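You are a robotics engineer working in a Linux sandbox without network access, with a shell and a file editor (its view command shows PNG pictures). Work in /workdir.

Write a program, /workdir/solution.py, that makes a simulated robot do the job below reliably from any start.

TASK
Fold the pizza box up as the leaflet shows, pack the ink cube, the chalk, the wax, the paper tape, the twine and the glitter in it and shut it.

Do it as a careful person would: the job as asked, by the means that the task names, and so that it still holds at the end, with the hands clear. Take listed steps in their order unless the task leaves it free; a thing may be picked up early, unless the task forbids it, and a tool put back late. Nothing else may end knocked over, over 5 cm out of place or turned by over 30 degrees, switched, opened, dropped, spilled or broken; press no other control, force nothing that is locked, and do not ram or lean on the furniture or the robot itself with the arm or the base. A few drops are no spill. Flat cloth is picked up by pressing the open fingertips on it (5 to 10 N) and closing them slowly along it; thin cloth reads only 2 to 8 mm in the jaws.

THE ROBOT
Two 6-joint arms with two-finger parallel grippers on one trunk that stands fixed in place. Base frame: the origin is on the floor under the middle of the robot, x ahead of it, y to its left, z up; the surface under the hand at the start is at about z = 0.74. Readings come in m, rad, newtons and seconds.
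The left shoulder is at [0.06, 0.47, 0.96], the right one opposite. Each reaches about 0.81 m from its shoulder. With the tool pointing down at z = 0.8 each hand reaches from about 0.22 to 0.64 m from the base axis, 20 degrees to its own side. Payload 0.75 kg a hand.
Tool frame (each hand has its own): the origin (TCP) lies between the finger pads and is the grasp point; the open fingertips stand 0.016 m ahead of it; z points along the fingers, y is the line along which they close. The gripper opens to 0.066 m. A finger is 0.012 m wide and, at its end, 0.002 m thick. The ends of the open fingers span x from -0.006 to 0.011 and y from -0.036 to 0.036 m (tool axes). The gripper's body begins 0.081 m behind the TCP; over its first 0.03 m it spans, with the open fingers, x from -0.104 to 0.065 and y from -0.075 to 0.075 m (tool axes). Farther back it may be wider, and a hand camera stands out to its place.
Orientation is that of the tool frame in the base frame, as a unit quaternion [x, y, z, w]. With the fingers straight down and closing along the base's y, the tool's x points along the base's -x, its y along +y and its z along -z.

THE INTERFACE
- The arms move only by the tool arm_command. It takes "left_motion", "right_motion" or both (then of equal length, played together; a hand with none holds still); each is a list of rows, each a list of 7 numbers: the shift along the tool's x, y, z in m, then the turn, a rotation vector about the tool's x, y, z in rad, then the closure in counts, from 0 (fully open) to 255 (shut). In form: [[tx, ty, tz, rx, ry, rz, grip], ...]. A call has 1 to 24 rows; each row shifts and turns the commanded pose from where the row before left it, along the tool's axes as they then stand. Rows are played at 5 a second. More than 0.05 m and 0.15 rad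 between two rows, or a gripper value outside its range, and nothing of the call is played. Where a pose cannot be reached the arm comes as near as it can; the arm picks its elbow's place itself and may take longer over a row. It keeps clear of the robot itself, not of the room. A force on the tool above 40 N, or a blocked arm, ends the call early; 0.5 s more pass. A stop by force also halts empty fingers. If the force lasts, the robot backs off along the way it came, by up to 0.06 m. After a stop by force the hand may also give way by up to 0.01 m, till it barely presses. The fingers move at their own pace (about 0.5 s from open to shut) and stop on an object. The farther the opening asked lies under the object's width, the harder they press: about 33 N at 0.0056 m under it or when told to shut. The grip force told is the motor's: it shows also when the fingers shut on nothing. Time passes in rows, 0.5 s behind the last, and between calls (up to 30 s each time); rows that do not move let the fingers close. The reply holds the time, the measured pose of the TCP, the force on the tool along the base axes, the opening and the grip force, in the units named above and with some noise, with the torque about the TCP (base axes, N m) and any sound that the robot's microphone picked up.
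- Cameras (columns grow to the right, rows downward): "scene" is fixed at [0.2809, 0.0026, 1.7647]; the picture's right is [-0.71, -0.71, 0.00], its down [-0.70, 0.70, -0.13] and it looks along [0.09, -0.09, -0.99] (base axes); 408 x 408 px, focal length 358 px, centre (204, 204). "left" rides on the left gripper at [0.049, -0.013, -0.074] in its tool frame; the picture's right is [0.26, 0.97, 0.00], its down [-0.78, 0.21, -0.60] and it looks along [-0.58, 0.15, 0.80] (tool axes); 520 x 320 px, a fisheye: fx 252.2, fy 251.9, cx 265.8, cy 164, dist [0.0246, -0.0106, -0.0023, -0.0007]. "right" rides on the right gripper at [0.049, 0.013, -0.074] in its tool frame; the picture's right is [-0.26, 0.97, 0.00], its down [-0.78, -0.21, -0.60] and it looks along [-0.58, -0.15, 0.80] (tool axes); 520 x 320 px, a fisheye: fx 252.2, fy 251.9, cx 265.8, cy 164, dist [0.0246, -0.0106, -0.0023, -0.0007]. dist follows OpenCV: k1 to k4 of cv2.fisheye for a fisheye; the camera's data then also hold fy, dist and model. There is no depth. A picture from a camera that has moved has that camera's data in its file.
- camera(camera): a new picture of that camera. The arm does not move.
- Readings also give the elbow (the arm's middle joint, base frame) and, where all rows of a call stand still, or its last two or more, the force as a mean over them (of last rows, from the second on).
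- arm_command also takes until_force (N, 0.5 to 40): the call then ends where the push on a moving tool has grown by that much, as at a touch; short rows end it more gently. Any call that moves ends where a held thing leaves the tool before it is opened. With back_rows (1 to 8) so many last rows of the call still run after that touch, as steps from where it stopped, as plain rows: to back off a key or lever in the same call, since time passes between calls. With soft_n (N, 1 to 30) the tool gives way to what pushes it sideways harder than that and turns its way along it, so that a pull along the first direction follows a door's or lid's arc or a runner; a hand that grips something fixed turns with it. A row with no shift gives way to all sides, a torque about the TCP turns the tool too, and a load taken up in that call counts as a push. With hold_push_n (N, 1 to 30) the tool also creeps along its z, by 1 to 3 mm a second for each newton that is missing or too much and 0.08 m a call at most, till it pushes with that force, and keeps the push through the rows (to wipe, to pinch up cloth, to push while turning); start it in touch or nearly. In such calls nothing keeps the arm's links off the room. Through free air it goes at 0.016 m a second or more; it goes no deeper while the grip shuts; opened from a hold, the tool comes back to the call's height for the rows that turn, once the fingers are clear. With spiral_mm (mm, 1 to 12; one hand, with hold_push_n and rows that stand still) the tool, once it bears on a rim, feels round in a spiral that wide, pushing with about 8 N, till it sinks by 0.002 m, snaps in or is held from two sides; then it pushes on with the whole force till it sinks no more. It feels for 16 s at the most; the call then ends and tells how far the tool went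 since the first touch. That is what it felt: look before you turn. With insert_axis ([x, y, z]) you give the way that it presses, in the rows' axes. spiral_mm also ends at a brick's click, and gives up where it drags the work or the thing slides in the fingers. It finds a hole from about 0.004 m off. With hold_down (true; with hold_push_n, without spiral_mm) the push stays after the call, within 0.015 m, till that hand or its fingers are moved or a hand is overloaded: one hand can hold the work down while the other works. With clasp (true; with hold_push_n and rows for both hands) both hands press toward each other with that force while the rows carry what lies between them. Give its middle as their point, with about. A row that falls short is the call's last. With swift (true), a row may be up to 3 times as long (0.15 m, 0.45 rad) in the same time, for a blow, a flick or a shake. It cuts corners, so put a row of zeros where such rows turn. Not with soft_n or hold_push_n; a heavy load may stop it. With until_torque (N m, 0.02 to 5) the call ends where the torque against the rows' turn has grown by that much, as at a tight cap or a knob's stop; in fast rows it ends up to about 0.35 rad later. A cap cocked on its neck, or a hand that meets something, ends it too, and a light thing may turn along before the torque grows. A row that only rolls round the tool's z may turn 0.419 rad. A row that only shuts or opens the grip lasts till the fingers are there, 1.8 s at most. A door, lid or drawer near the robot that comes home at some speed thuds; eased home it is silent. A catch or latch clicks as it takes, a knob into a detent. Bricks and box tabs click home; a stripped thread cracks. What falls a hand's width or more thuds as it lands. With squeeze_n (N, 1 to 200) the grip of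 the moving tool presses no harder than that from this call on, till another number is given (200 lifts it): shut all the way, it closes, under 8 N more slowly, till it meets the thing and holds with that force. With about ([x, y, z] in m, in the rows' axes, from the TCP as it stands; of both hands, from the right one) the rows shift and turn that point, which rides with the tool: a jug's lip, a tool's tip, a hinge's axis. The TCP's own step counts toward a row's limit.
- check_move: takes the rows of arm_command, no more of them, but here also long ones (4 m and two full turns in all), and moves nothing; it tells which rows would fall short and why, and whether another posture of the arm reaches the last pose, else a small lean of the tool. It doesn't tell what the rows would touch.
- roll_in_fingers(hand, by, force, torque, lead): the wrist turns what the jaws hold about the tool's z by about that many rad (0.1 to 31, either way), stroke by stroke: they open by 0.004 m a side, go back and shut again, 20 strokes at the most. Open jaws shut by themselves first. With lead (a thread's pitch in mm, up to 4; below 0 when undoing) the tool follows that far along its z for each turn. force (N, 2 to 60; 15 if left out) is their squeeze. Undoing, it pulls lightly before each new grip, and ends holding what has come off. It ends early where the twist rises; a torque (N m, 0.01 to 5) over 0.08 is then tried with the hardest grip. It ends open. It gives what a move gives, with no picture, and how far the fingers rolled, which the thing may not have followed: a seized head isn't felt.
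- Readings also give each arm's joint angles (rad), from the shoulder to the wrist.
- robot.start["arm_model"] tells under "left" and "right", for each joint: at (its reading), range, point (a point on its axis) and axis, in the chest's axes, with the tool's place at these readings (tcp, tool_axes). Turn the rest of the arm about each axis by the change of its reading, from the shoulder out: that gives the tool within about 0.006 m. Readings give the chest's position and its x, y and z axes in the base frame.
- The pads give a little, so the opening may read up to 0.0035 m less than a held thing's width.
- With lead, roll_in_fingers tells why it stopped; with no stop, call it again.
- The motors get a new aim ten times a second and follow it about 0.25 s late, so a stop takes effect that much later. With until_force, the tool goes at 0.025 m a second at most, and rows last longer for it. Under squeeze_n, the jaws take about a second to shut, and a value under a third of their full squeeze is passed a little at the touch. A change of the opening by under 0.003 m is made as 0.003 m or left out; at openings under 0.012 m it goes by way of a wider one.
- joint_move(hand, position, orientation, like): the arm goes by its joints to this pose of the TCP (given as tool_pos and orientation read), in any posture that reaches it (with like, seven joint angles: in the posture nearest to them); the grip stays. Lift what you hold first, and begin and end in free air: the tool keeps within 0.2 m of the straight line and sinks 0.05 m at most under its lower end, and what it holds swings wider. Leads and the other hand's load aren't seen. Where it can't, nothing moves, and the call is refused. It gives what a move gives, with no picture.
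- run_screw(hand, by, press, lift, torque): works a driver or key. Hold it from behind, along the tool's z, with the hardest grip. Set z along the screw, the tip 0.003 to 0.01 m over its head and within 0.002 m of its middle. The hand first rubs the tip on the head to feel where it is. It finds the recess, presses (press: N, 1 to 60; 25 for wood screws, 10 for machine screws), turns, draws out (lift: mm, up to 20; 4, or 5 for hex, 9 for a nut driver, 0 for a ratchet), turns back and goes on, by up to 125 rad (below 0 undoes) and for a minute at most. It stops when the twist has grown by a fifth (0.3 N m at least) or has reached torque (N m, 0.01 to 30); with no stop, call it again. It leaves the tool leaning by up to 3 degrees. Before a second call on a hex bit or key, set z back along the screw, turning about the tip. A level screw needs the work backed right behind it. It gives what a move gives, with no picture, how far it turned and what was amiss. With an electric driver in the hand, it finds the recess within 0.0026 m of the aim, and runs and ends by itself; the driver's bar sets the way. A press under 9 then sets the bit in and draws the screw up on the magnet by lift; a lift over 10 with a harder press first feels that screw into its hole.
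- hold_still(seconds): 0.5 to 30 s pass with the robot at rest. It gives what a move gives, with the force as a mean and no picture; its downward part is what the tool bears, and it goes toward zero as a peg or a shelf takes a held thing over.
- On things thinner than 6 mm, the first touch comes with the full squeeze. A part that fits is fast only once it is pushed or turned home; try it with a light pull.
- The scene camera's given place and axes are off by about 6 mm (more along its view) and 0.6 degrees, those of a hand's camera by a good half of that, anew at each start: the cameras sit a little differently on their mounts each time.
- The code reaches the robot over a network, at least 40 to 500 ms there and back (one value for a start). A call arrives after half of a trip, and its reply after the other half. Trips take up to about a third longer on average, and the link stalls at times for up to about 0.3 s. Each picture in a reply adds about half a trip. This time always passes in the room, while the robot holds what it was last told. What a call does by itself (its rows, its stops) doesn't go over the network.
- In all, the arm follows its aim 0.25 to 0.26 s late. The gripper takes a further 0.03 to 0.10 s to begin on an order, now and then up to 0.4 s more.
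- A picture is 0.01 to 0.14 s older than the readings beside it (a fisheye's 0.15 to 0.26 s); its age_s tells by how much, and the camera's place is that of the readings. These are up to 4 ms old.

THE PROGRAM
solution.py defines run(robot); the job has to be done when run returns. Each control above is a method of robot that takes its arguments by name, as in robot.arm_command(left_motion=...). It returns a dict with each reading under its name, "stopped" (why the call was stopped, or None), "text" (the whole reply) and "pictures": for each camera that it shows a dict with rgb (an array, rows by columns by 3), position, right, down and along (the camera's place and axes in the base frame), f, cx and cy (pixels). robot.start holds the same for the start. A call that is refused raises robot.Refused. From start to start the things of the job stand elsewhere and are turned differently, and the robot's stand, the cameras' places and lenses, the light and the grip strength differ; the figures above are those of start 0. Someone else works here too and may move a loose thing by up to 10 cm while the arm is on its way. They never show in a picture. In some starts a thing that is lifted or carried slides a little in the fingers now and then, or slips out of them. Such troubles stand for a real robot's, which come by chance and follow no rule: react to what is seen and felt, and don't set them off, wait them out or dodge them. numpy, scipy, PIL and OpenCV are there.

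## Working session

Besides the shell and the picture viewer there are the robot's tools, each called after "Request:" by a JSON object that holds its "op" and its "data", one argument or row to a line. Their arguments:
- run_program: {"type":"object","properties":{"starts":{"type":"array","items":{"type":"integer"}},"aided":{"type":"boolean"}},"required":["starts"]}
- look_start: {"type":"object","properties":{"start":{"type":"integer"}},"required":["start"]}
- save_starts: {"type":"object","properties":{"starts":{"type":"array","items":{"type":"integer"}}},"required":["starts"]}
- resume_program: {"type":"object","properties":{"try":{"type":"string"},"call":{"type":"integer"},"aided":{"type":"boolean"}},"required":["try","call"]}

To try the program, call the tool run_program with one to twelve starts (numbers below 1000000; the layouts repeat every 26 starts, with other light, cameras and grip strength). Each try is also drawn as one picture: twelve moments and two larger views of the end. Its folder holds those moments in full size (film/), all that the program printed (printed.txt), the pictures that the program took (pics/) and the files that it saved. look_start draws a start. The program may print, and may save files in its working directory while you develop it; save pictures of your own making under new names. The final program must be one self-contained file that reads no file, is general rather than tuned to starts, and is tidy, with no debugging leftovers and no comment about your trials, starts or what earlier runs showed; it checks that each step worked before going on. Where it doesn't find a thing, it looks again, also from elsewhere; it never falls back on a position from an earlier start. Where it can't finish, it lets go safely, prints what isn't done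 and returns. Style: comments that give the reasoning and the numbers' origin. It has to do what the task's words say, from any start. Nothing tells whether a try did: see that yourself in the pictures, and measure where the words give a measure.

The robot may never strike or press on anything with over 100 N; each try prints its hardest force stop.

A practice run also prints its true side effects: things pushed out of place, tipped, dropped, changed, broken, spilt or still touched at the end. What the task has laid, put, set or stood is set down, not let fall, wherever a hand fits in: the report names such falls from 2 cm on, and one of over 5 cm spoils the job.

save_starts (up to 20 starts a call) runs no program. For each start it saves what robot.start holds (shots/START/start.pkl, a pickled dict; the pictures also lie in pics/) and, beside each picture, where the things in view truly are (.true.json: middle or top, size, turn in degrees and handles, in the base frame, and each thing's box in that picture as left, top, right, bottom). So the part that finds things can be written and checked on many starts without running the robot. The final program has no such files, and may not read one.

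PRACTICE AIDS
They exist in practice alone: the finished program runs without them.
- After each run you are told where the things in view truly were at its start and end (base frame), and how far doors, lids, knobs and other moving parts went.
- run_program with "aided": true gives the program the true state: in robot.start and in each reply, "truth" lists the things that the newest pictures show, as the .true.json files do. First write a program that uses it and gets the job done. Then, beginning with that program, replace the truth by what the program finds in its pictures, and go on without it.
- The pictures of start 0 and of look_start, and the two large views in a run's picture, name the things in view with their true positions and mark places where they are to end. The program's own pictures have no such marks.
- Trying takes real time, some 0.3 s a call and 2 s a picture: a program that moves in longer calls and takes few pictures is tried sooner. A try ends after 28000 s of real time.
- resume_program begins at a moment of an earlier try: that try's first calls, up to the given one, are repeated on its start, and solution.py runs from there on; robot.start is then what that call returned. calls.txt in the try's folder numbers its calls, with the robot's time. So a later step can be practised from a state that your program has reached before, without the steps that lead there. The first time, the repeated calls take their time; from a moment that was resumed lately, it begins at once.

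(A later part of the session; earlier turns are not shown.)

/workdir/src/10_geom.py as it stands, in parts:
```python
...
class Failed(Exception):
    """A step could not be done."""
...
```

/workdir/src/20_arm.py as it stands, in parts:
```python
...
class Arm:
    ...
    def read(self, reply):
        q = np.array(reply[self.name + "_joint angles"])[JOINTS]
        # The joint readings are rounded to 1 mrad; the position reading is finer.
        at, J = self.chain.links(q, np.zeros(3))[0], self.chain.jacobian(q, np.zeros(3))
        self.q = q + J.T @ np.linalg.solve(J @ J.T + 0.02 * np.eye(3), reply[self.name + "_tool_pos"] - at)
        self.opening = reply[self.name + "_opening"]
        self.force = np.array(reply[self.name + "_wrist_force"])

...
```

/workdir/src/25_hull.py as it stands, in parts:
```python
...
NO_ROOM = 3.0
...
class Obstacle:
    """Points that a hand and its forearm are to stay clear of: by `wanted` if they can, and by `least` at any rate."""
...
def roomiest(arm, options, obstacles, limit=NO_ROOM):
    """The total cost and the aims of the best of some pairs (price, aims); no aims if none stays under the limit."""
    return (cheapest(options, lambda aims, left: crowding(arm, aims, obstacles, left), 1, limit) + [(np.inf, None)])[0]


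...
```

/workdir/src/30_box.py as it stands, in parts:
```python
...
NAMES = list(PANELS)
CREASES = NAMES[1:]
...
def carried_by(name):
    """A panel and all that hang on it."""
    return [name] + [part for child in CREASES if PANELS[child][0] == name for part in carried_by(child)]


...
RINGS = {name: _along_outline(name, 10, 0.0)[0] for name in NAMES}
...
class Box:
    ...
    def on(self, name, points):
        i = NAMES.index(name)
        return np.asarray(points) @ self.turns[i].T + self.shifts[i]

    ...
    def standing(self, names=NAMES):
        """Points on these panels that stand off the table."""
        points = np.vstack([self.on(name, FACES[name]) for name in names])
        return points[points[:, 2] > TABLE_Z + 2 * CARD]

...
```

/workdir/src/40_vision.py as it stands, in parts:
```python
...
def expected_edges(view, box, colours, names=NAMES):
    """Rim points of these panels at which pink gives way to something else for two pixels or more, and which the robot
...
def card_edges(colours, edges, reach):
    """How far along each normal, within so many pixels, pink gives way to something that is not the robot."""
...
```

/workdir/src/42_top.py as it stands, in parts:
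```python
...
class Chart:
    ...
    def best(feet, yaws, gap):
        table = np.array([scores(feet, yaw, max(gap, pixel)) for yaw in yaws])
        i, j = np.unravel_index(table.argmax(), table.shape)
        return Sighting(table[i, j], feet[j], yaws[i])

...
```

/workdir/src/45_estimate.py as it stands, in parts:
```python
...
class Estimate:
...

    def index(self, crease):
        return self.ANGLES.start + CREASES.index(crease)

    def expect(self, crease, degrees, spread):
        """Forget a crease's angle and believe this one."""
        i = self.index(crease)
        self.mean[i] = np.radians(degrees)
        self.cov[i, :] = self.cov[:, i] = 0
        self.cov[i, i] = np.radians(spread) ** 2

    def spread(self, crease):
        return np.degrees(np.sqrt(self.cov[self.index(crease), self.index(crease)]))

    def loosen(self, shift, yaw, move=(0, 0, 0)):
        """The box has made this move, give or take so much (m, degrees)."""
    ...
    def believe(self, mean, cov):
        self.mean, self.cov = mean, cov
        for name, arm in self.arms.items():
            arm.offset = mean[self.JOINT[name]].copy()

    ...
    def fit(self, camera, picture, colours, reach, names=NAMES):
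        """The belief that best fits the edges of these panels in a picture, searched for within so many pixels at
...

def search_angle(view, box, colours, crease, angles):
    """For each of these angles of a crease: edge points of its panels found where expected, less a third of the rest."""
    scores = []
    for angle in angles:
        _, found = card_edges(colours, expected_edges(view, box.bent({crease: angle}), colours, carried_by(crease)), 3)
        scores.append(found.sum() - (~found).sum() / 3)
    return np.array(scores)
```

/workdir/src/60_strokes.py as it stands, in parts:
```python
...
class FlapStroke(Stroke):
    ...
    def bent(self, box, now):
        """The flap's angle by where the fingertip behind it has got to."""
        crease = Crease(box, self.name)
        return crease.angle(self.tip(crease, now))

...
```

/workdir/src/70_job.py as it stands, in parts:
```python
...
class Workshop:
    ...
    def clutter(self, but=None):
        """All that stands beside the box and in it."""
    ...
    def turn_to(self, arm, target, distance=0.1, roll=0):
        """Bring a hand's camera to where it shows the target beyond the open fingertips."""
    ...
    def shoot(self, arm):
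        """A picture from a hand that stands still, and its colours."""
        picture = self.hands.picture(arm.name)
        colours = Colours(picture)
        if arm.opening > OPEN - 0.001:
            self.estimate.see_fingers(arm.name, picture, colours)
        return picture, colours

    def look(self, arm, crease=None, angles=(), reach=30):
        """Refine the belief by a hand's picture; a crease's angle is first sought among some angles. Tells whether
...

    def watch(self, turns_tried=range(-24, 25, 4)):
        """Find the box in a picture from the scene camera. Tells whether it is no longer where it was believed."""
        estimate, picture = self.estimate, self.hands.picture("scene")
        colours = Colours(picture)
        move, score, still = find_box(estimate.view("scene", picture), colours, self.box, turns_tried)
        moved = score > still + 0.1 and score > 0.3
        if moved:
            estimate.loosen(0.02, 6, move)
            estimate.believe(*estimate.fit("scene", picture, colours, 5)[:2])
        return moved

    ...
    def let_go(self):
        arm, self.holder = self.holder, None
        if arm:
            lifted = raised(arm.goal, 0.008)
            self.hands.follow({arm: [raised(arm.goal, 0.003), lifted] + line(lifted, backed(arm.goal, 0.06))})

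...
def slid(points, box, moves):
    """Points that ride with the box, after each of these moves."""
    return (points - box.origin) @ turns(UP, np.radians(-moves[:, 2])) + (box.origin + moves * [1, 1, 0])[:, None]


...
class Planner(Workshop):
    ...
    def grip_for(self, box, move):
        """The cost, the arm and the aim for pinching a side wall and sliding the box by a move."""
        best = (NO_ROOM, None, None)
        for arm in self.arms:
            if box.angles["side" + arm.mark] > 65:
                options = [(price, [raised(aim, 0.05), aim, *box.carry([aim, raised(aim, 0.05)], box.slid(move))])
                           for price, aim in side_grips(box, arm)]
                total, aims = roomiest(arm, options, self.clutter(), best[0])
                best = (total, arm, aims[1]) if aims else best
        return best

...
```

```bash
cd /workdir; cat src_old/80_fold.py; cat src/dbg.py
```

```text
class Folder(Workshop):

    def arm_of(self, name):
        return self.hands.left if name[-1] == "+" else self.hands.right

    def catch_edge(self, arm, stroke, grip):
        """Press a fingertip against the cut edge of a flap that lies flat."""
        box = self.box
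        beside = stroke.on_edge(box, 0, off=0.004)
        down = line(arm.goal, raised(beside, 0.008), 0.02) + line(raised(beside, 0.008), beside, 0.003)
        # The fingertip bears on the table with 3 N till it has the edge, so that it cannot ride over the card.
        across = [beside] * 2 + [stroke.on_edge(box, 0, off=0.002)] + [stroke.on_edge(box, 0, f) for f in (0, 2, 4, 6)]
        across += [stroke.on_edge(box, 2, f) for f in np.linspace(8, grip, 3)]
        self.push(arm, down + [aim._replace(push=aim.push - 3 * UP) for aim in across])
        note("edge", *stroke.tip(box, arm.now), arm.force, self.hands.other(arm).force, self)

    def lift_edge(self, arm, stroke, grip):
        """Lift a flat flap by its cut edge. Tells how far it got."""
        self.catch_edge(arm, stroke, grip)
        box, angle, asked = self.box, 0.0, 2.0
        while asked < angle + 35 and angle < stroke.LIFT:
            # The push follows the flap's true angle, which lags behind the one asked for.
            push = stroke.on_edge(box, angle, grip).push
            self.push(arm, [stroke.on_edge(box, asked + more)._replace(push=push) for more in (2, 4)])
            asked += 4
            rise, slid = stroke.lifted(box, arm.now)

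            if slid > 0.016:
                self.push(arm, [Aim(arm.now.p + UP * 0.005, arm.goal.R, OPEN)])
                break
            angle = rise
        else:
            back = zip(np.linspace(angle, 10, 4), np.linspace(grip, 0.3 * grip, 4))
            self.push(arm, [stroke.on_edge(box, a, f) for a, f in back] + [stroke.on_edge(box, 10, off=0.004)])
        self.hands.move(arm, raised(stroke.on_edge(box, 0, off=0.004), 0.04), rest=1)
        return angle

    def bend_flap(self, arm, stroke, end):
        """Push a flap that stands off the table over to an angle. Gives the angle that the finger reached."""
        hands, box, name = self.hands, self.box, stroke.name
        start = box.angles[name] if stroke.length < 50 else 2.0
        first = stroke.behind(box, start, off=0.005)
        angles = np.r_[np.arange(start, 45, 3), np.arange(max(45, start), end - 15, 5)]
        forces = np.interp(angles, [20, 60, 90], [10, 7, 5]) * 39 / stroke.length ** 0.5 / 39 ** 0.5
        ramp = [stroke.behind(box, start, f) for f in np.linspace(0, forces[0], 4)[:-1]]
        self.push(arm, line(arm.goal, first, 0.006) + ramp + [stroke.behind(box, a, f) for a, f in zip(angles, forces)])
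        asked = angles[-1]
        for _ in range(4):
            got, radius = stroke.tip(box, arm.now)
            note("flap", name, "asked", asked, "got", got, radius, self)
            if got > end - 3:
                break
            more = np.linspace(asked, asked + min(20, end - got), 4)[1:]
            self.push(arm, [stroke.behind(box, a, 5) for a in more])
            asked = more[-1]
        return got

    def ease_off(self, arm, stroke, got):
        hands, box = self.hands, self.box
        hands.take(hands.robot.hold_still(seconds=2))
        back = [stroke.behind(box, a, f) for a, f in zip(np.linspace(got, 0.55 * got - 5, 8), np.linspace(3, 0, 8))]
        clear = stroke.behind(box, 0.55 * got - 5, off=0.004)
        self.push(arm, back + [clear] + line(clear, raised(clear, (stroke.length - stroke.radius + 30) * MM)))
        self.estimate.expect(stroke.name, 0.57 * got, 6)
        self.estimate.loosen(0.006, 3)
        self.hands.move(arm, arm.goal._replace(width=OPEN), rest=2)
        self.look(arm)

    def fold_flap(self, arm, strokes, end):
        stroke = self.get_ready(arm, strokes, end)
        if self.box.angles[stroke.name] < 8:
            angle = self.lift_edge(arm, stroke, 14 * (39 / stroke.length) ** 0.5)
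            if angle < 17:
                raise Failed("slipped")
            self.estimate.expect(stroke.name, 0.6 * (angle - 11), 2)
            self.estimate.loosen(0.006, 4)
            self.look(arm)
            note("set", self.box.angles[stroke.name], err(self), self)
        return stroke, self.bend_flap(arm, stroke, end)

    def fold_side(self, name, end=143):
        arm = self.arm_of(name)
        strokes = [(abs(sideways) / 150 + abs(station) / 300, FlapStroke(name, WALL, 31, station, sideways, flip))
                   for station, sideways, flip in product((0, -25, 25, -50, 50), (0, -15, 15, -30, 30), (1, -1))]
        self.ease_off(arm, *self.fold_flap(arm, strokes, end))

    def fold_wing(self, name, end=165):
        strokes = [(abs(sideways) / 150 + abs(station - 184) / 300, FlapStroke(name, 31, 24, station, sideways, flip))
                   for station, sideways, flip in product((184, 164, 204), (0, -15, 15, -30, 30), (1, -1))]
        arm = self.arm_of(name)
        self.ease_off(arm, *self.fold_flap(arm, strokes, end))

    def fold_lid_flap(self, arm, end=100):
        strokes = [(abs(sideways) / 150 + abs(station) / 300, FlapStroke("flap", 31, 24, station, sideways, flip))
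                   for station, sideways, flip in product((0, -25, 25, -50, 50), (0, -15, 15, -30, 30), (1, -1))]
        stroke, got = self.fold_flap(arm, strokes, end)
        asked = end
        while self.hands.robot.truth["flap"] < 99 and asked < 150:
            asked += 5
            self.push(arm, [stroke.behind(self.box, asked, 5)] * 2, rest=1)
            note("more", asked, stroke.tip(self.box, arm.now), self)
        self.ease_off(arm, stroke, 100)

    def get_ready(self, arm, strokes, end):
        other = self.hands.other(arm)
        total, stroke, hold = self.plan(arm, strokes, end)
        print("plan", stroke.name, round(total, 2), vars(stroke), hold[1])
        if self.holding.get(other) is not hold:
            self.park(arm)
        self.hold(other, hold)
        self.travel(arm, stroke.outline(self.box, end)[0])
        self.look(arm)
        return stroke

    def fold_ear(self, name, end=152):
        arm, hands = self.arm_of(name), self.hands
        strokes = [((86 - upright) / 40, EarStroke(name, upright, flip)) for upright, flip in product((86, 78, 70), (1, -1))]
        stroke = self.get_ready(arm, strokes, end)
        box = self.box
        start = box.angles[name]
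        hands.follow({arm: line(arm.goal, stroke.aim(box, start, 0.04), 0.015) + [stroke.aim(box, start)]}, rest=4, squeeze_n=10)
        for part in np.array_split(np.linspace(start, end, 24), 4):
            hands.follow({arm: [stroke.aim(box, a) for a in part]})

        hands.take(hands.robot.hold_still(seconds=2))
        last = EarStroke(name, 88, stroke.flip).aim(box, 90)
        back = [stroke.aim(box, a) for a in np.linspace(end, 95, 9)]
        hands.follow({arm: back + line(back[-1], last, 0.003) + [last, last._replace(width=0.03)]}, rest=2)
        hands.move(arm, raised(arm.goal, 0.04), squeeze_n=200)
        self.estimate.expect(name, 0.55 * end, 8)

    def fold_front(self, arm):
        hands = self.hands
        strokes = [(abs(sideways) / 150 + abs(station) / 300, FrontStroke(station, sideways, flip))
                   for station, sideways, flip in product((0, -15, 15), (0, -15, 15, -30, 30), (1, -1))]
        stroke = self.get_ready(arm, strokes, 88)
        self.lift_edge(arm, stroke, 10)
        self.estimate.loosen(0.003, 2)
        self.look(arm)
        note("set", self)
        box = self.box
        for path, rest in ((stroke.BREAK, (2, 28, 7)), (stroke.RAISE, (42, 32, 20))):
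            first = stroke.against(box, *path[0, :3], off=0.006)
            ramp = [stroke.against(box, *path[0, :3], path[0, 3] * share) for share in (0, 0.3, 0.6)]
            self.push(arm, line(arm.goal, first, 0.006) + ramp)
            for a, b in zip(path, path[1:]):
                self.push(arm, [stroke.against(box, *node) for node in np.linspace(a, b, 8)[1:]])
                note("front", b, "off by", (arm.now.p - arm.goal.p) * 1000, self)
            hands.take(hands.robot.hold_still(seconds=2))
            clear = stroke.against(box, *rest, off=0.006)
            self.push(arm, [stroke.against(box, *node) for node in np.linspace(path[-1], (*rest, 0), 10)] + [clear])
            note("eased", self)
        hands.move(arm, raised(clear, 0.05))

    def roll_front(self, arm):
        hands = self.hands
        strokes = [(abs(sideways) / 150 + abs(station) / 300, RollStroke(station, sideways, flip))
                   for station, sideways, flip in product((45 * arm.side,), (15 * arm.side,), (1, -1))]
        stroke = self.get_ready(arm, strokes, 90)
        box = self.box
        start = stroke.start(box)
        hands.move(arm, stroke.aim(box, *start, off=0.016), step=0.015)
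        path = np.vstack([start, stroke.PATH])
        for a, b in zip(path, path[1:]):
            for part in np.array_split(np.linspace(a, b, 9)[1:], 2):
                with suppress(Slipped):          # the card is between the pads now and then
                    self.push(arm, [stroke.aim(box, *node) for node in part])
                note("roll", part[-1][:4].astype(int), "off", (arm.now.p - arm.goal.p) * 1000, arm.force, arm.opening * 1000, self)
        shut = stroke.aim(box, *stroke.SHUT)._replace(width=0.0)
        with suppress(Slipped):
            self.push(arm, [aim._replace(width=0.0) for aim in line(arm.goal, shut, 0.002)], rest=4, squeeze_n=9)
        note("shut", (arm.now.p - shut.p) * 1000, arm.opening * 1000, self)
        return stroke, shut

    def latch(self, arm, shut):
        """Press the ridge of the pinched wall flat with the other hand, which drives the tabs into their slots."""
        hands, other = self.hands, self.hands.other(arm)
        self.let_go(other)
        for name, angle in zip(carried_by("front"), RollStroke.SHUT):
            self.estimate.expect(name, angle, 1)
        box, options = self.box, []
        for y, lean, across, roll in product((20, 35, 50), (50, 55, 60), (35, 50, 65), (90, -90)):
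            heading = box.yaw + (90 - across) * arm.side
            R = attitude(heading, lean, heading + roll)
            flank = finger_points(0.0, 0.015, 2)[1::2] @ R.T
            flank = flank[np.argmin(flank @ (UP + 0.3 * box.axes[:, 0]))]
            options.append((y / 500 + (60 - lean) / 100 + abs(across - 50) / 300,
                            Aim(box.at(-63, -y * arm.side, 45.5) - flank, R, 0.0)))
        busy = self.clutter + [arm_obstacle(arm, [shut])]
        (total, aim), = cheapest(options, lambda a, limit: crowding(other, [a, raised(a, 0.02)], busy, self.far, limit))
        print(total, box.local(aim.p), aim.R)
        self.travel(other, raised(aim, 0.02))
        hands.move(other, aim, step=0.004)
        hands.heard = ""
        for force in (5, 10, 14, 16, 18, 20, 22, 24, 26):
            with suppress(Slipped):
                hands.follow({other: [aim._replace(push=force * (0.2 * box.axes[:, 0] - UP))] * 2}, rest=1)
            note("press", force, box.local(other.now.p), other.force, arm.opening * 1000, self)
            if hands.heard.count("click") >= 2:
                break
        # Without the friction of the pinch the same push seats the tabs fully.
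        hands.follow({arm: [shut, shut._replace(width=0.02)]}, rest=2, squeeze_n=200)
        hands.follow({other: [aim._replace(push=force * (0.2 * box.axes[:, 0] - UP))] * 2}, rest=4)
        hands.follow({other: [aim] + line(aim, raised(aim, 0.03), 0.01)})
        note("out", self)
        hands.move(arm, raised(arm.goal, 0.05))
        for name in NAMES[1:4] + ["side+", "side-", "front ear+", "front ear-"]:
            self.estimate.expect(name, 90, 1)

    def raise_back(self, arm, end=95):
        hands, wing = self.hands, "wing+" if arm.side > 0 else "wing-"
        strokes = [(lean / 200, BackStroke(wing, lean, flip)) for lean, flip in product((0, 15, 30), (1, -1))]
        stroke = self.get_ready(arm, strokes, end)
        box = self.box
        start = box.angles["back"]
        hands.follow({arm: line(arm.goal, stroke.aim(box, start, 0.03), 0.015) + [stroke.aim(box, start)]}, rest=4, squeeze_n=10)
        for part in np.array_split(np.linspace(start, end, 32), 4):
            hands.follow({arm: [stroke.aim(box, a) for a in part]})
            note("back", part[-1], (arm.now.p - arm.goal.p) * 1000, arm.force, self)
        hands.take(hands.robot.hold_still(seconds=2))
        hands.follow({arm: [stroke.aim(box, a) for a in np.linspace(end, 55, 12)] + [stroke.aim(box, 55, 0.03)]}, rest=2)
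        hands.move(arm, Aim(arm.goal.p - 0.05 * arm.goal.R[:, 2], arm.goal.R, 0.03), squeeze_n=200)
        self.estimate.expect("back", 42, 5)

    def flank_aims(self, arm, point, inward, options):
        """Ways to lay the flank of the shut fingers across the top of a wall, from outside. Fingertips would dig in."""
        aims = []
        for lean, swerve, roll in options:
            heading = bearing(inward) + swerve
            R = attitude(heading, lean, heading + roll)
            flank = finger_points(0.0, 0.015, 2)[1::2] @ R.T
            aims.append(((60 - lean) / 100 + abs(swerve) / 300, Aim(point - flank[np.argmin(flank @ (UP + 0.3 * inward))], R, 0.0)))
        return aims

    def lower_lid(self, arm):
        hands, other, box = self.hands, self.hands.other(arm), self.box
        strokes = [(abs(sideways) / 150 + abs(station) / 300, LidStroke(station, sideways, flip))
                   for station, sideways, flip in product((0,), (0, -15, 15, -30, 30), (1, -1))]
        still = self.obstacles(without=LidStroke.touches + carried_by("front"))
        (total, stroke), = cheapest(strokes, lambda s, limit: crowding(arm, s.outline(box, 90), still, self.far, limit))
        inward = -other.side * box.axes[:, 1]
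        swept = np.vstack([box.bent({"back": 90, "lid": a}).standing(LidStroke.touches) for a in (0, 15, 30, 45)])
        busy = self.clutter + [Obstacle(swept, 0.008), arm_obstacle(arm, stroke.outline(box, 45))]
        options = self.flank_aims(other, box.at(-25, other.side * 85, 40.5), inward, product((50, 55, 60), (-30, -15, 0, 15, 30), (90, -90)))
        (more, hold), = cheapest(options, lambda a, limit: crowding(other, [a, raised(a, 0.02)], busy, self.far, limit))
        print(total, vars(stroke), more, box.local(hold.p))
        self.let_go(other)
        self.travel(other, raised(hold, 0.02))
        hands.follow({other: line(other.goal, hold, 0.004) + [hold._replace(push=f * (0.2 * inward - UP)) for f in (3, 6, 9)]})
        self.travel(arm, stroke.outline(box, 80)[0])
        self.look(arm)
        box = self.box
        note("before", box.angles["back"], box.angles["lid"], self)
        start = box.angles["back"], box.angles["lid"]
        hands.move(arm, stroke.aim(box, *start, off=0.015), step=0.015)
        hands.move(arm, stroke.aim(box, *start), step=0.005)
        for a, b in ((start, (90, 0)), ((90, 0), (90, 25)), ((90, 25), (90, 45))):
            hands.follow({arm: [stroke.aim(box, *node, 1.5) for node in np.linspace(a, b, 9)[1:]]})
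            note("lid", b, (arm.now.p - arm.goal.p) * 1000, arm.force, self)
        hands.follow({other: [hold, raised(hold, 0.004)] + line(raised(hold, 0.004), Aim(hold.p - 0.08 * hold.R[:, 2], hold.R, 0.0))})
        hands.follow({arm: [stroke.aim(box, 90, x, 1.5) for x in np.linspace(45, 68, 9)[1:]]})
        note("lowered", (arm.now.p - arm.goal.p) * 1000, self)
        self.estimate.expect("back", 89, 2); self.estimate.expect("lid", 68, 3); self.estimate.loosen(0.006, 2)
        print(self.look(arm), err(self), self.box.angles["lid"], self.box.angles["flap"])
        hands.move(arm, stroke.jig(self.box, 70, 38), step=0.004)
        note("jig", self)
        return stroke

    def back_up(self, other, stroke):
        arm, box, options = self.hands.other(other), self.box, []
        for lean, back in product((15, 30, 45), (0, 90, 180, 270)):
            R = attitude(box.yaw - 90 * other.side, lean, box.yaw + back)
            reach = -(finger_points(0.0, 0.018, 2) @ R.T @ box.axes[:, 0]).min() / MM
            options.append((lean / 300, Aim(box.at(70.5 + reach, stroke.station, 26), R, 0.0)))
        busy = self.clutter + [arm_obstacle(arm, [arm.goal, stroke.jig(box, 70), stroke.jig(box, 81)])]
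        way = lambda a: [Aim(a.p + 0.012 * box.axes[:, 0] + UP * h, a.R, 0.0) for h in (0.04, 0)] + [a]
        (total, stop), = cheapest(options, lambda a, limit: crowding(other, way(a), busy, self.far, limit))
        print("backstop", total, box.local(stop.p))
        self.travel(other, way(stop)[0])
        self.hands.move(other, way(stop)[1], step=0.015)
        self.hands.move(other, stop, step=0.003)
        note("stop", (other.now.p - stop.p) * 1000, self)
        return stop

    def tuck_flap(self, arm, stroke, stop):
        hands, other, box = self.hands, self.hands.other(arm), self.box
        ahead = box.axes[:, 0]
        # The lid's angle, the pad's way to go (mm), the push along the lid and down on it (N).
        path = np.array([(70, 38, 0, 1), (70, 16, 0, 1), (70, 8, 0, 1), (70, 0, 0, 0.5), (70, 0, 4, 0.5), (70, 0, 8, 0.5),
                         (75, 0, 8, 1), (81, 0, 8, 1.5), (81, 0, 3, 2), (81, 8, 0, 2)])
        for a, b in zip(path, path[1:]):
            aims = [stroke.jig(box, *node) for node in np.linspace(a, b, 6)[1:]]
            with suppress(Slipped):
                hands.follow({arm: aims, other: [stop._replace(push=-max(0, a.push @ ahead) * ahead) for a in aims]})
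            note("tuck", b, (arm.now.p - arm.goal.p) * 1000, (other.now.p - stop.p) * 1000, self)
        hands.move(arm, stroke.aim(box, 90, 81, 2), step=0.004)
        note("let flap go", (arm.now.p - arm.goal.p) * 1000, self)
        for bend, f in ((85, 3), (90, 4), (90, 7), (90, 10)):
            hands.follow({arm: [stroke.aim(box, 90, bend, f)] * 3})
            note("press", bend, f, (arm.now.p - arm.goal.p) * 1000, arm.force, self)
        hands.move(other, Aim(stop.p + 0.012 * ahead, stop.R, 0.0), Aim(stop.p + 0.012 * ahead + UP * 0.08, stop.R, 0.0))
        note("backstop off", self)
        for h in (0.003, 0.01, 0.02, 0.08):
            hands.move(arm, raised(stroke.aim(box, 90, 90), h), step=0.005, rest=2)
            note("up", h * 1000, self)
        self.estimate.expect("lid", 88, 3); self.estimate.expect("flap", 88, 3)

    def slide(self, arm, side, shift, yaw):
        """Take the box by a side wall and slide it over the table."""
        hands = self.hands
        self.park(hands.other(arm))

        def grip(box, width, station=0, sideways=0, flip=1):
            crease, angle = Crease(box, side), box.angles[side]
            R = astride(crease, 90 - angle, sideways, flip)
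            return Aim(crease.origin + (station * crease.along + 24 * crease.way(angle)) * MM, R, width)

        self.travel(arm, raised(grip(self.box, OPEN), 0.05))
        self.look(arm)
        box = self.box
        hands.move(arm, grip(box, 0.03), step=0.015)
        hands.follow({arm: [grip(box, 0.0)]}, rest=4, squeeze_n=15)
        poses = [Box(box.origin + shift * s, about(UP, yaw * s) @ box.axes, box.angles) for s in np.linspace(0, 1, 12)]
        hands.follow({arm: [grip(b, 0.0) for b in poses]})
        hands.follow({arm: [grip(poses[-1], 0.03)]}, rest=2, squeeze_n=200)
        hands.move(arm, raised(grip(poses[-1], OPEN), 0.05))
        self.estimate.mean[self.estimate.POSE] += [*shift, 0, 0, np.radians(yaw)]
        self.estimate.loosen(0.004, 2)
        self.look(arm)


# ---- development helpers
import pickle
np.set_printoptions(precision=1, suppress=True, linewidth=200)
TN = {"right side": "side-", "left side": "side+", "right back ear": "back ear-", "left back ear": "back ear+",
      "right front ear": "front ear-", "left front ear": "front ear+", "right lid wing": "wing-", "left lid wing": "wing+",
      "back wall": "back", "front wall": "front", "wall top": "top", "inner wall": "inner", "lid": "lid", "lid flap": "flap"}


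def truth_of(reply):
    out = {}
    for t in reply.get("truth") or []:
        n = t["name"]
        if n == "pizza box":
            out["box"] = (*t["centre"], wrap(t["yaw"] + 90), t["tilt"])
        elif n.startswith("pizza box ") and "now" in t:
            out[TN.get(n[10:], n[10:])] = t["now"]
    return out


def draw(view, box, tg=None, sc=2):
    im = cv2.resize(view.picture["rgb"][..., ::-1], None, fx=sc, fy=sc, interpolation=cv2.INTER_CUBIC)
    for n in NAMES:
        uv = view.project(box.on(n, RINGS[n]))
        cv2.polylines(im, [np.round(np.clip((uv + 0.5) * sc - 0.5, -4000, 4000) * 8).astype("i4")], True, (255, 128, 0), 1, cv2.LINE_AA, 3)
    if tg is not None:
        for u in tg:
            cv2.circle(im, tuple(np.round((u + 0.5) * sc - 0.5).astype(int)), 1, (0, 200, 0), -1)
    return im


class Counting:
    def __init__(self, robot):
        self._r, self.n, self.start, self.Refused, self.truth = robot, 0, robot.start, robot.Refused, {}
        self.known = {}

    def __getattr__(self, name):
        def call(**kw):
            r = getattr(self._r, name)(**kw)
            self.n += 1
            self.truth = truth_of(r); self.known.update(self.truth)
            self.all_truth = r.get("truth")
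            if name == "camera":
                pickle.dump((kw["camera"], r["pictures"][kw["camera"]], dict(self.known), dict(self.truth), r.get("truth")), open(f"cam{self.n:04d}.pkl", "wb"))
            if r.get("stopped"):
                print("   !! call", self.n, name, "stopped:", r["stopped"])
            for l in r["text"].split("\n"):
                if "click" in l or "sound" in l or "thud" in l: print("   !! call", self.n, l[:150])
            extra = [k for k in r if k not in self.start and k not in ("taken", "truth", "pictures") and "joints allow" not in k and "mean force" not in k and "stop" not in k]
            for k in extra:
                print("   !! call", self.n, k, ":", r[k])
            return r
        return call


def _register():
    import sys, types
    m = types.ModuleType("devsol")
    for k, v in list(globals().items()):
        if isinstance(v, type) and v.__module__ in ("<run_path>", "__main__", "solution", "devsol", __name__):
            v.__module__ = "devsol"
            setattr(m, k, v)
    sys.modules["devsol"] = m


def save_state(name, robot, obj):
    _register()
    H = obj[0] if isinstance(obj, tuple) else obj.hands
    keep, H.robot = H.robot, None
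    pickle.dump((robot.n, obj), open(name + ".pkl", "wb"))
    H.robot = keep
    print("checkpoint", name, "call", robot.n)


def load_state(path, robot):
    _register()
    robot.n, obj = pickle.load(open(path, "rb"))
    H = obj[0] if isinstance(obj, tuple) else obj.hands
    H.robot = robot
    obj.clutter = [Obstacle(*c) if isinstance(c, tuple) else c for c in obj.clutter]
    return obj




def true_clutter(T):
    boards, items = [], []
    for trio in (("ink cube", "chalk", "wax"), ("paper tape", "twine", "glitter")):
        c = np.array([T[n]["centre"] for n in trio])
        R = about(UP, bearing(c[2] - c[0]))
        boards.append(block([-0.12, -0.0425, 0], [0.12, 0.0425, 0], 0.005) @ R.T + [*c.mean(0)[:2], 0.748])
        items += [block([-0.018, -0.018, 0], [0.018, 0.018, 0.019], 0.009) @ R.T + [*p[:2], 0.748] for p in c]
    return [Obstacle(np.vstack(boards), 0.005), Obstacle(np.vstack(items), 0.012)]


def note(*a):
    W = a[-1]
    t = W.hands.robot.truth
    f = lambda v: (np.round(v, 1) if not isinstance(v, str) else v)
    short = lambda k: k.replace("front ear", "fe").replace("back ear", "be")
    print(f"[{W.hands.robot.n}]", *map(f, a[:-1]), "| T:", " ".join(f"{short(k)}={round(t[k])}" for k in CREASES if k in t and abs(t[k]) > 1.5),
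          np.array(t["box"])[[0, 1, 3, 4]] * [1000, 1000, 1, 1] if "box" in t else "")


def adopt(W, spread=1.5):
    """Take the crease angles from the truth of the newest pictures."""
    for k, v in W.hands.robot.truth.items():
        if k != "box":
            W.estimate.expect(k, v, spread)


def all_things(robot):
    import json, glob
    return {t["name"]: t for t in robot.start["truth"]}


def snap(W, name, cam="scene"):
    pic = W.hands.picture(cam)
    cv2.imwrite(name + ".png", draw(W.estimate.view(cam, pic), W.box))
    return pic


LOG = []


def log_joints(W):
    H = W.hands; old = H.take
    def take(reply):
        old(reply)
        for n, a in H.arms.items():
            if a.in_step: LOG.append((n, a.q.copy(), a.command.copy(), np.r_[reply[n + "_wrist_force"], reply[n + "_torque"]]))
        pickle.dump(LOG, open("log.pkl", "wb"))
        return reply
    return take


def err(W):
    t = W.hands.robot.truth.get("box")
    return np.r_[(W.box.origin - t[:3]) * 1000, W.box.yaw - t[3]] if t else "?"
```

```bash
cd /workdir; cat dry.py lay.py last.sh mont.py; cat src_old/70_job.py | sed -n 1,140p; ls ex runs | head -150
```

```text
from lay import *
class Dry(Planner):
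    def slide(self,move):
        self.estimate.loosen(0,0,move); b=self.box; self.log+=" [%.0f %.0f %.0f]"%(b.origin[0]*1000,b.origin[1]*1000,b.yaw)
def dry(i):
    W=shop(i,Dry); W.log="%2d [%.0f %.0f %.0f]"%(i,*W.box.origin[:2]*1000,W.box.yaw); E=W.estimate; t0=time.time(); A=W.arms
    def step(tag,strokes,after):
        try:
            p=W.arrange(strokes); W.log+=" %s%s%.1f"%(tag,p.stroke.arm.name[0].upper(),p.total)
        except Failed: W.log+=" %s=FAIL"%tag
        for k,v in after.items(): E.expect(k,v,1)
    sides=[(a,FlapStroke.options([a],"side"+a.mark,143,(0,-25,25,-50,50))) for a in A]
    for a,st in sorted(sides,key=lambda p:W.plan(W.box,p[1]).total): step("s",st,{"side"+a.mark:81})
    for a in A:
        for e in ("front ear","back ear"): step(e[0],EarStroke.options([a],e+a.mark,152),{e+a.mark:86})
    step("F",FrontStroke.options(A,"front",88,(0,-15,15)),dict(front=48,top=29,inner=3))
    step("R",RollStroke.options(A),{"front":90,"top":90,"inner":90,"side+":90,"side-":90,"front ear+":90,"front ear-":90})
    for a in A: step("w",FlapStroke.options([a],"wing"+a.mark,165,(184,164,204)),{"wing"+a.mark:95})
    step("fl",FlapStroke.options(A,"flap",110,(0,-25,25,-50,50)),dict(flap=63))
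    step("B",BackStroke.options(A,95),dict(back=43))
    W.things={}
    step("L",LidStroke.options(A,"back",90,(0,-20,20)),{})
    print(W.log,"%.0fs"%(time.time()-t0),flush=True)
for i in map(int,sys.argv[1:]): dry(i)
import json,glob,pickle,time,sys,numpy as np
exec(''.join(open(f).read() for f in sorted(glob.glob('/workdir/src/[0-9]*.py'))+['/workdir/src/dbg.py']))
def layout(i):
    T={}
    for f in glob.glob(f'/workdir/shots/{i}/**/*.true.json',recursive=True):
        j=json.load(open(f)); j=j if isinstance(j,list) else j.get('things',j)
        for t in j: T[t['name']]=t
    b=T['pizza box']
    box=Box(np.array([*b['centre'][:2],0.7415]),about(UP,wrap(b['yaw']+90)),{n:0 for n in CREASES})
    return box,T,pickle.load(open(f'/workdir/shots/{i}/start.pkl','rb'))
class Dummy:
    def __init__(s,start): s.start=start
def shop(i,cls):
    box,T,s=layout(i)
    W=cls(Dummy(s)); E=W.estimate
    E.mean[E.POSE]=[*box.origin[:2],np.radians(box.yaw)]
    for trio in (THINGS[:3],THINGS[3:]):
        c=np.array([T[t.name]['centre'] for t in trio]); d=max((a-b for a in c for b in c),key=np.linalg.norm)
        tb=[t for k,t in T.items() if k.endswith('board') and np.linalg.norm(np.array(t['centre'])-c.mean(0))<0.05]
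        mid,yaw=(np.array(tb[0]['centre']),tb[0]['yaw']+90) if tb else (c.mean(0),bearing(d))
        W.boards.append(np.array([*mid[:2],0.748])+rectangle(0.24,0.085)@about(UP,yaw).T)
        for t in trio: W.things[t]=Sighting(1,np.array([*T[t.name]['centre'][:2],0.748]),T[t.name]['yaw'])
    pic=s['pictures']['scene']; C=Colours(pic); v=View(pic)
    move,_,_=find_box(v,C,box,[-2,0,2]); v=v.moved(np.array([-move[0],-move[1],0,0,0,0]))
    W.leaflet=find_leaflet(v,C,box_outlines(box)+W.boards)
    return W
def why(arm, aims, obstacles):
    postures, room = arm.solve(aims)
    own = np.array([hand_points(aim) for aim in aims]); x, z = own[..., 0], own[..., 2]
    return "room %.0f plate %.0f table %.0f"%(room*1000, 1000*np.maximum(x - PLATE_X, z - PLATE_Z).min(), 1000*(z[:, -len(BODY_POINTS):].min() - TABLE_Z)), [round(1000*min(hand_gap(a,p) for a in aims)) for p in [PLATE_EDGE]+[o.points for o in obstacles]]
#!/bin/bash
d=$(ls -d /workdir/runs/* | tail -1); grep -v "^plan" $d/printed.txt | cut -c1-200 | head -${1:-40}
import sys,cv2,numpy as np
# usage: mont.py out scale cols rot files...
out,sc,cols,rot=sys.argv[1],float(sys.argv[2]),int(sys.argv[3]),int(sys.argv[4])
ims=[]
for f in sys.argv[5:]:
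    im=cv2.imread(f)
    if rot and ('left' in f or 'right' in f): im=im[::-1,::-1]
    im=cv2.resize(im,None,fx=sc,fy=sc,interpolation=cv2.INTER_CUBIC if sc>1 else cv2.INTER_AREA)
    cv2.putText(im,f.split('/')[-1][:-4],(3,14),0,0.5,(0,0,255),1)
    ims.append(im)
H=max(i.shape[0] for i in ims);W=max(i.shape[1] for i in ims)
ims=[np.pad(i,((0,H-i.shape[0]),(0,W-i.shape[1]),(0,0))) for i in ims]
while len(ims)%cols: ims.append(ims[0]*0)
cv2.imwrite(out,np.vstack([np.hstack(ims[i:i+cols]) for i in range(0,len(ims),cols)]))


# ---------------------------------------------------------------- the job

SAFE = 0.012                         # room that a hand wants to things that it is not to touch


class Workshop:
    """What the robot knows of the table, and the moves that all steps share."""

    HOLD = 15.0                      # N

    def __init__(self, robot):
        self.hands = Hands(robot)
        self.estimate = Estimate(self.hands.arms)
        self.clutter = []                # obstacles beside the box
        self.far = 0.645                 # the leaflet's foot
        self.holding = {}                # arm: the panel that it presses down

    @property
    def box(self):
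        return self.estimate.believed()

    def obstacles(self, box=None, without=()):
        names = [name for name in NAMES if name not in without]
        return self.clutter + [Obstacle((box or self.box).standing(names), 0.008)]

    def home(self, arm):
        return Aim(np.array([0.3, arm.side * 0.47, 0.95]), attitude(0, 0, 0), OPEN)

    def travel(self, arm, end):
        """Bring a hand through free air to an aim, clear of the box and of the other arm."""
        other = self.hands.other(arm)
        obstacles = self.obstacles() + [arm_obstacle(other, [other.goal])]
        start = arm.goal

        def route(height, by_home):
            stops = [raised(a, max(0, TABLE_Z + height - a.p[2])) for a in (start, end)]
            stops[1:1] = [self.home(arm)] * by_home
            middle = sum((swing(arm, a, b._replace(width=end.width)) for a, b in zip(stops, stops[1:])), [])
            return line(start, stops[0]) + middle + line(stops[-1], end)

        options = [(height + 0.3 * by_home, (height, by_home)) for height in (0, 0.08, 0.14, 0.22) for by_home in (0, 1)]
        (total, choice), = cheapest(options, lambda o, limit: crowding(arm, route(*o)[::2], obstacles, self.far, limit))
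        if total > 3:
            raise Failed(f"no free way for the {arm.name} hand")
        self.hands.follow({arm: route(*choice)}, rest=1)
        if not arm.in_step:
            self.hands.jump(arm, end)
        self.estimate.drift(arm)

    def look(self, arm):
        """Refine the belief by a picture from a hand that stands still."""
        picture = self.hands.picture(arm.name)
        if arm.opening > OPEN - 0.001:
            self.estimate.see_fingers(arm.name, picture)
        return self.estimate.see_box(arm.name, picture, (30, 20, 12, 8, 5, 3, 3))

    # -- holding the box down

    def hold_options(self, arm, spots):
        """Shut fingertips on a panel, leaning away from the other hand."""
        box, options = self.box, []
        for price, panel, spot in spots:
            if cv2.pointPolygonTest(np.float32(PANELS[panel][3]), tuple(map(float, spot)), True) < 12:
                continue
            away = bearing(box.at(*spot, 3) - arm.chain.shoulder)
            for lean, swerve, roll in product((12, 22, 32, 42), (-40, -20, 0, 20, 40), (0, 90, -90, 180)):
                R = attitude(away + swerve, lean, away + swerve + roll)
                options.append((price + abs(lean - 22) / 400 + abs(swerve) / 1000 + abs(roll) / 2000, (panel, tuple(spot), R)))
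        return options

    def hold_aims(self, hold):
        _, spot, R = hold
        sunk = (finger_points(0.0) @ R.T)[:, 2].min()
        aim = Aim(self.box.at(*spot, 3) - UP * sunk, R, 0.0)
        return [Aim(aim.p - R[:, 2] * 0.06, R, 0.0), aim]

    def hold(self, arm, hold):
        if self.holding.get(arm) is hold:
            return
        self.let_go(arm)
        self.travel(arm, self.hold_aims(hold)[0])
        self.look(arm)
        aim = self.hold_aims(hold)[1]
        near = line(arm.goal, raised(aim, 0.006))
        self.holding[arm] = hold
        self.hands.follow({arm: near + line(near[-1], aim, 0.003)
                           + [aim._replace(push=-UP * self.HOLD * s) for s in (0.3, 0.6, 1)]})
        arm.way[:] = 0                   # from here on the joints' friction helps to hold the box, whichever way

    def push(self, arm, aims, **options):
        """Play aims that push on the box, while the hand that holds it down pushes back along the table."""
        other, paths = self.hands.other(arm), {arm: aims}
        if other in self.holding:
            pushes = [np.zeros(3) if aim.push is None else aim.push for aim in aims]
            paths[other] = [Aim(None, None, 0.0, -UP * self.HOLD - 0.8 * push * [1, 1, 0]) for push in pushes]
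        return self.hands.follow(paths, **options)

    def let_go(self, arm):
        if self.holding.pop(arm, None):
            aim = arm.goal
            self.hands.follow({arm: [raised(aim, 0.003), raised(aim, 0.008)]
                               + line(raised(aim, 0.008), Aim(aim.p - aim.R[:, 2] * 0.06, aim.R, aim.width))})

    def park(self, arm):
        self.let_go(arm)
        self.travel(arm, self.home(arm))

    def plan(self, arm, strokes, end):
        """The stroke for one hand and the hold for the other that leave the most room."""
        box, other, name = self.box, self.hands.other(arm), strokes[0][1].name
        still = self.obstacles(without=strokes[0][1].touches)
        swept = np.vstack([box.bent({name: a}).standing(carried_by(name)) for a in np.linspace(box.angles[name], end, 5)])
        standing, best = self.obstacles() + [Obstacle(swept, 0.008)], (3.0, None, None)
        alone = {}                       # what each hold costs, the working hand aside

        def hold_cost(hold, limit):
            key = hold[1], hold[2].tobytes()
            if key not in alone:
                alone[key] = crowding(other, self.hold_aims(hold), standing, self.far, best[0])
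            if alone[key] >= limit:
                return alone[key]
            aims = self.hold_aims(hold)
            return alone[key] + working.cost(other, aims, other.solve(aims)[0])

        for total, stroke in cheapest(strokes, lambda s, limit: crowding(arm, s.outline(box, end), still, self.far, limit), 6, 3.0):
            if total >= best[0]:
                break
            holds = self.hold_options(other, stroke.hold_spots())
            if other in self.holding:             # staying where it is saves the other hand a trip
                panel, spot, _ = self.holding[other]
                holds += [(price + np.linalg.norm(np.subtract(place, spot)) / 80, self.holding[other])
                          for price, parent, place in stroke.hold_spots() if parent == panel]
            working = arm_obstacle(arm, stroke.outline(box, end))
            for more, hold in cheapest(holds, hold_cost, 1, best[0] - total):
                best = (total + more, stroke, hold)
        if best[1] is None:
            raise Failed(f"no room to fold the {name}")
        return best
ex:
c0.py
d1.py
e1.py
e2.py
e3.py
e4.py
f1.py
f10.py
f11.py
f12.py
f2.py
f3.py
f4.py
f5.py
f6.py
f7.py
f8.py
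f9.py
g1.py
g2.py
g3.py
g4.py
g5.py
g6.py
g7.py
p1.py
s1.py

runs:
002_start1
004_start0
005_start0
006_start0
007_start0
007_start1
007_start15
008_start0
009_start0
010_start0
011_start0
012_start0
013_start0
014_start0
015_start0
016_start0
017_start0
018_start0
019_start0
020_start0
021_start0
022_start0
023_start0
024_start0
025_start0
025_start3
025_start8
026_start0
027_start0
028_start0
029_start0
030_start0
031_start0
032_start0
033_start0
034_start0
035_start0
036_start0
037_start0
038_start0
039_start0
040_start0
041_start0
042_start0
043_start0
044_start0
045_start0
046_start0
047_start0
048_start0
049_start0
050_start0
051_start0
052_start0
053_start0
054_start0
055_start0
056_start0
057_start0
058_start0
059_start0
060_start0
061_start0
062_start0
063_start0
064_start0
065_start0
066_start0
067_start0
068_start0
069_start0
070_start0
071_start0
072_start16
072_start2
072_start23
072_start7
```

```bash
cd /workdir; python3 - <<'EOF'
import re
p='src/45_estimate.py'; s=open(p).read()
i=s.index('def search_angle')
s=s[:i]+'''def edge_score(view, box, colours, names):
    """The edge points of these panels that are found where the box would show them, less a third of the rest."""
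    _, found = card_edges(colours, expected_edges(view, box, colours, names), 3)
    return found.sum() - (~found).sum() / 3
'''
s=s.replace('''    def spread(self, crease):
        return np.degrees(np.sqrt(self.cov[self.index(crease), self.index(crease)]))

''','')
s=s.replace('''    def index(self, crease):
        return self.ANGLES.start + CREASES.index(crease)

    def expect(self, crease, degrees, spread):
        """Forget a crease's angle and believe this one."""
        i = self.index(crease)
        self.mean[i] = np.radians(degrees)
        self.cov[i, :] = self.cov[:, i] = 0
        self.cov[i, i] = np.radians(spread) ** 2
''','''    def expect(self, angles, spread):
        """Forget the angles of some creases and believe these, give or take so many degrees."""
        for crease, degrees in angles.items():
            i = self.ANGLES.start + CREASES.index(crease)
            self.mean[i] = np.radians(degrees)
            self.cov[i, :] = self.cov[:, i] = 0
            self.cov[i, i] = np.radians(spread) ** 2
''')
open(p,'w').write(s)

p='src/70_job.py'; s=open(p).read()
i=s.index('    def look(self, arm'); j=s.index('    def watch(')
s=s[:i]+'''    def look(self, arm, sought=None, reach=30):
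        """Refine the belief by a hand's picture, and tell whether the box was made out in it. `sought` gives, for
        creases that may lie far from the belief, the angles to try."""
        estimate, (picture, colours) = self.estimate, self.shoot(arm)
        loose = [name for crease in sought or {} for name in carried_by(crease)]
        mean, cov, view, share = estimate.fit(arm.name, picture, colours, reach, [n for n in NAMES if n not in loose])
        if sought:
            box, states = estimate.box(mean), [dict(zip(sought, angles)) for angles in product(*sought.values())]
            scores = [edge_score(view, box.bent(state), colours, loose) for state in states]
            if max(scores) < 6:
                return False
            estimate.expect(states[np.argmax(scores)], 4)
            mean, cov, view, share = estimate.fit(arm.name, picture, colours, reach)
        if share > 0.5:
            estimate.believe(mean, cov)
        return share > 0.5

    def nearest_arm(self, point):
        return min(self.arms, key=lambda arm: np.linalg.norm(point - arm.chain.shoulder))

    def measure(self, sought, arm=None):
        """Find the angles of some creases: by a hand that is over them, else from other places."""
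        if arm and self.look(arm, sought):
            return
        self.let_go()
        first = next(iter(sought))
        middle = self.box.bent({first: np.mean(sought[first])}).on(first, RINGS[first].mean(0))
        for roll in (0, 70, -70):
            self.turn_to(self.nearest_arm(middle), middle, 0.08, roll)
            if self.look(self.nearest_arm(middle), sought):
                return
        raise Failed(f"the {first} is not to be made out")

'''+s[j:]
s=s.replace('''                total, aims = roomiest(arm, options, self.clutter(), best[0])''','''                total, aims = roomiest(arm, options, self.clutter() + lid, best[0])''')
s=s.replace('''        best = (NO_ROOM, None, None)
        for arm in self.arms:
            if box.angles["side"''','''        best = (NO_ROOM, None, None)
        lid = [Obstacle(np.vstack([b.standing(carried_by("back")) for b in (box, box.slid(move))]), 0.008)] * 0
        for arm in self.arms:
            if box.angles["side"''')
open(p,'w').write(s)
EOF
grep -n "lid = \[Obst" -B4 -A10 src/70_job.py
```

```text
255-
256-    def grip_for(self, box, move):
257-        """The cost, the arm and the aim for pinching a side wall and sliding the box by a move."""
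258-        best = (NO_ROOM, None, None)
259:        lid = [Obstacle(np.vstack([b.standing(carried_by("back")) for b in (box, box.slid(move))]), 0.008)] * 0
260-        for arm in self.arms:
261-            if box.angles["side" + arm.mark] > 65:
262-                options = [(price, [raised(aim, 0.05), aim, *box.carry([aim, raised(aim, 0.05)], box.slid(move))])
263-                           for price, aim in side_grips(box, arm)]
264-                total, aims = roomiest(arm, options, self.clutter() + lid, best[0])
265-                best = (total, arm, aims[1]) if aims else best
266-        return best
267-
268-    def better_place(self, strokes, now):
269-        """The slide after which a step costs least, if that is under what it costs now."""
```

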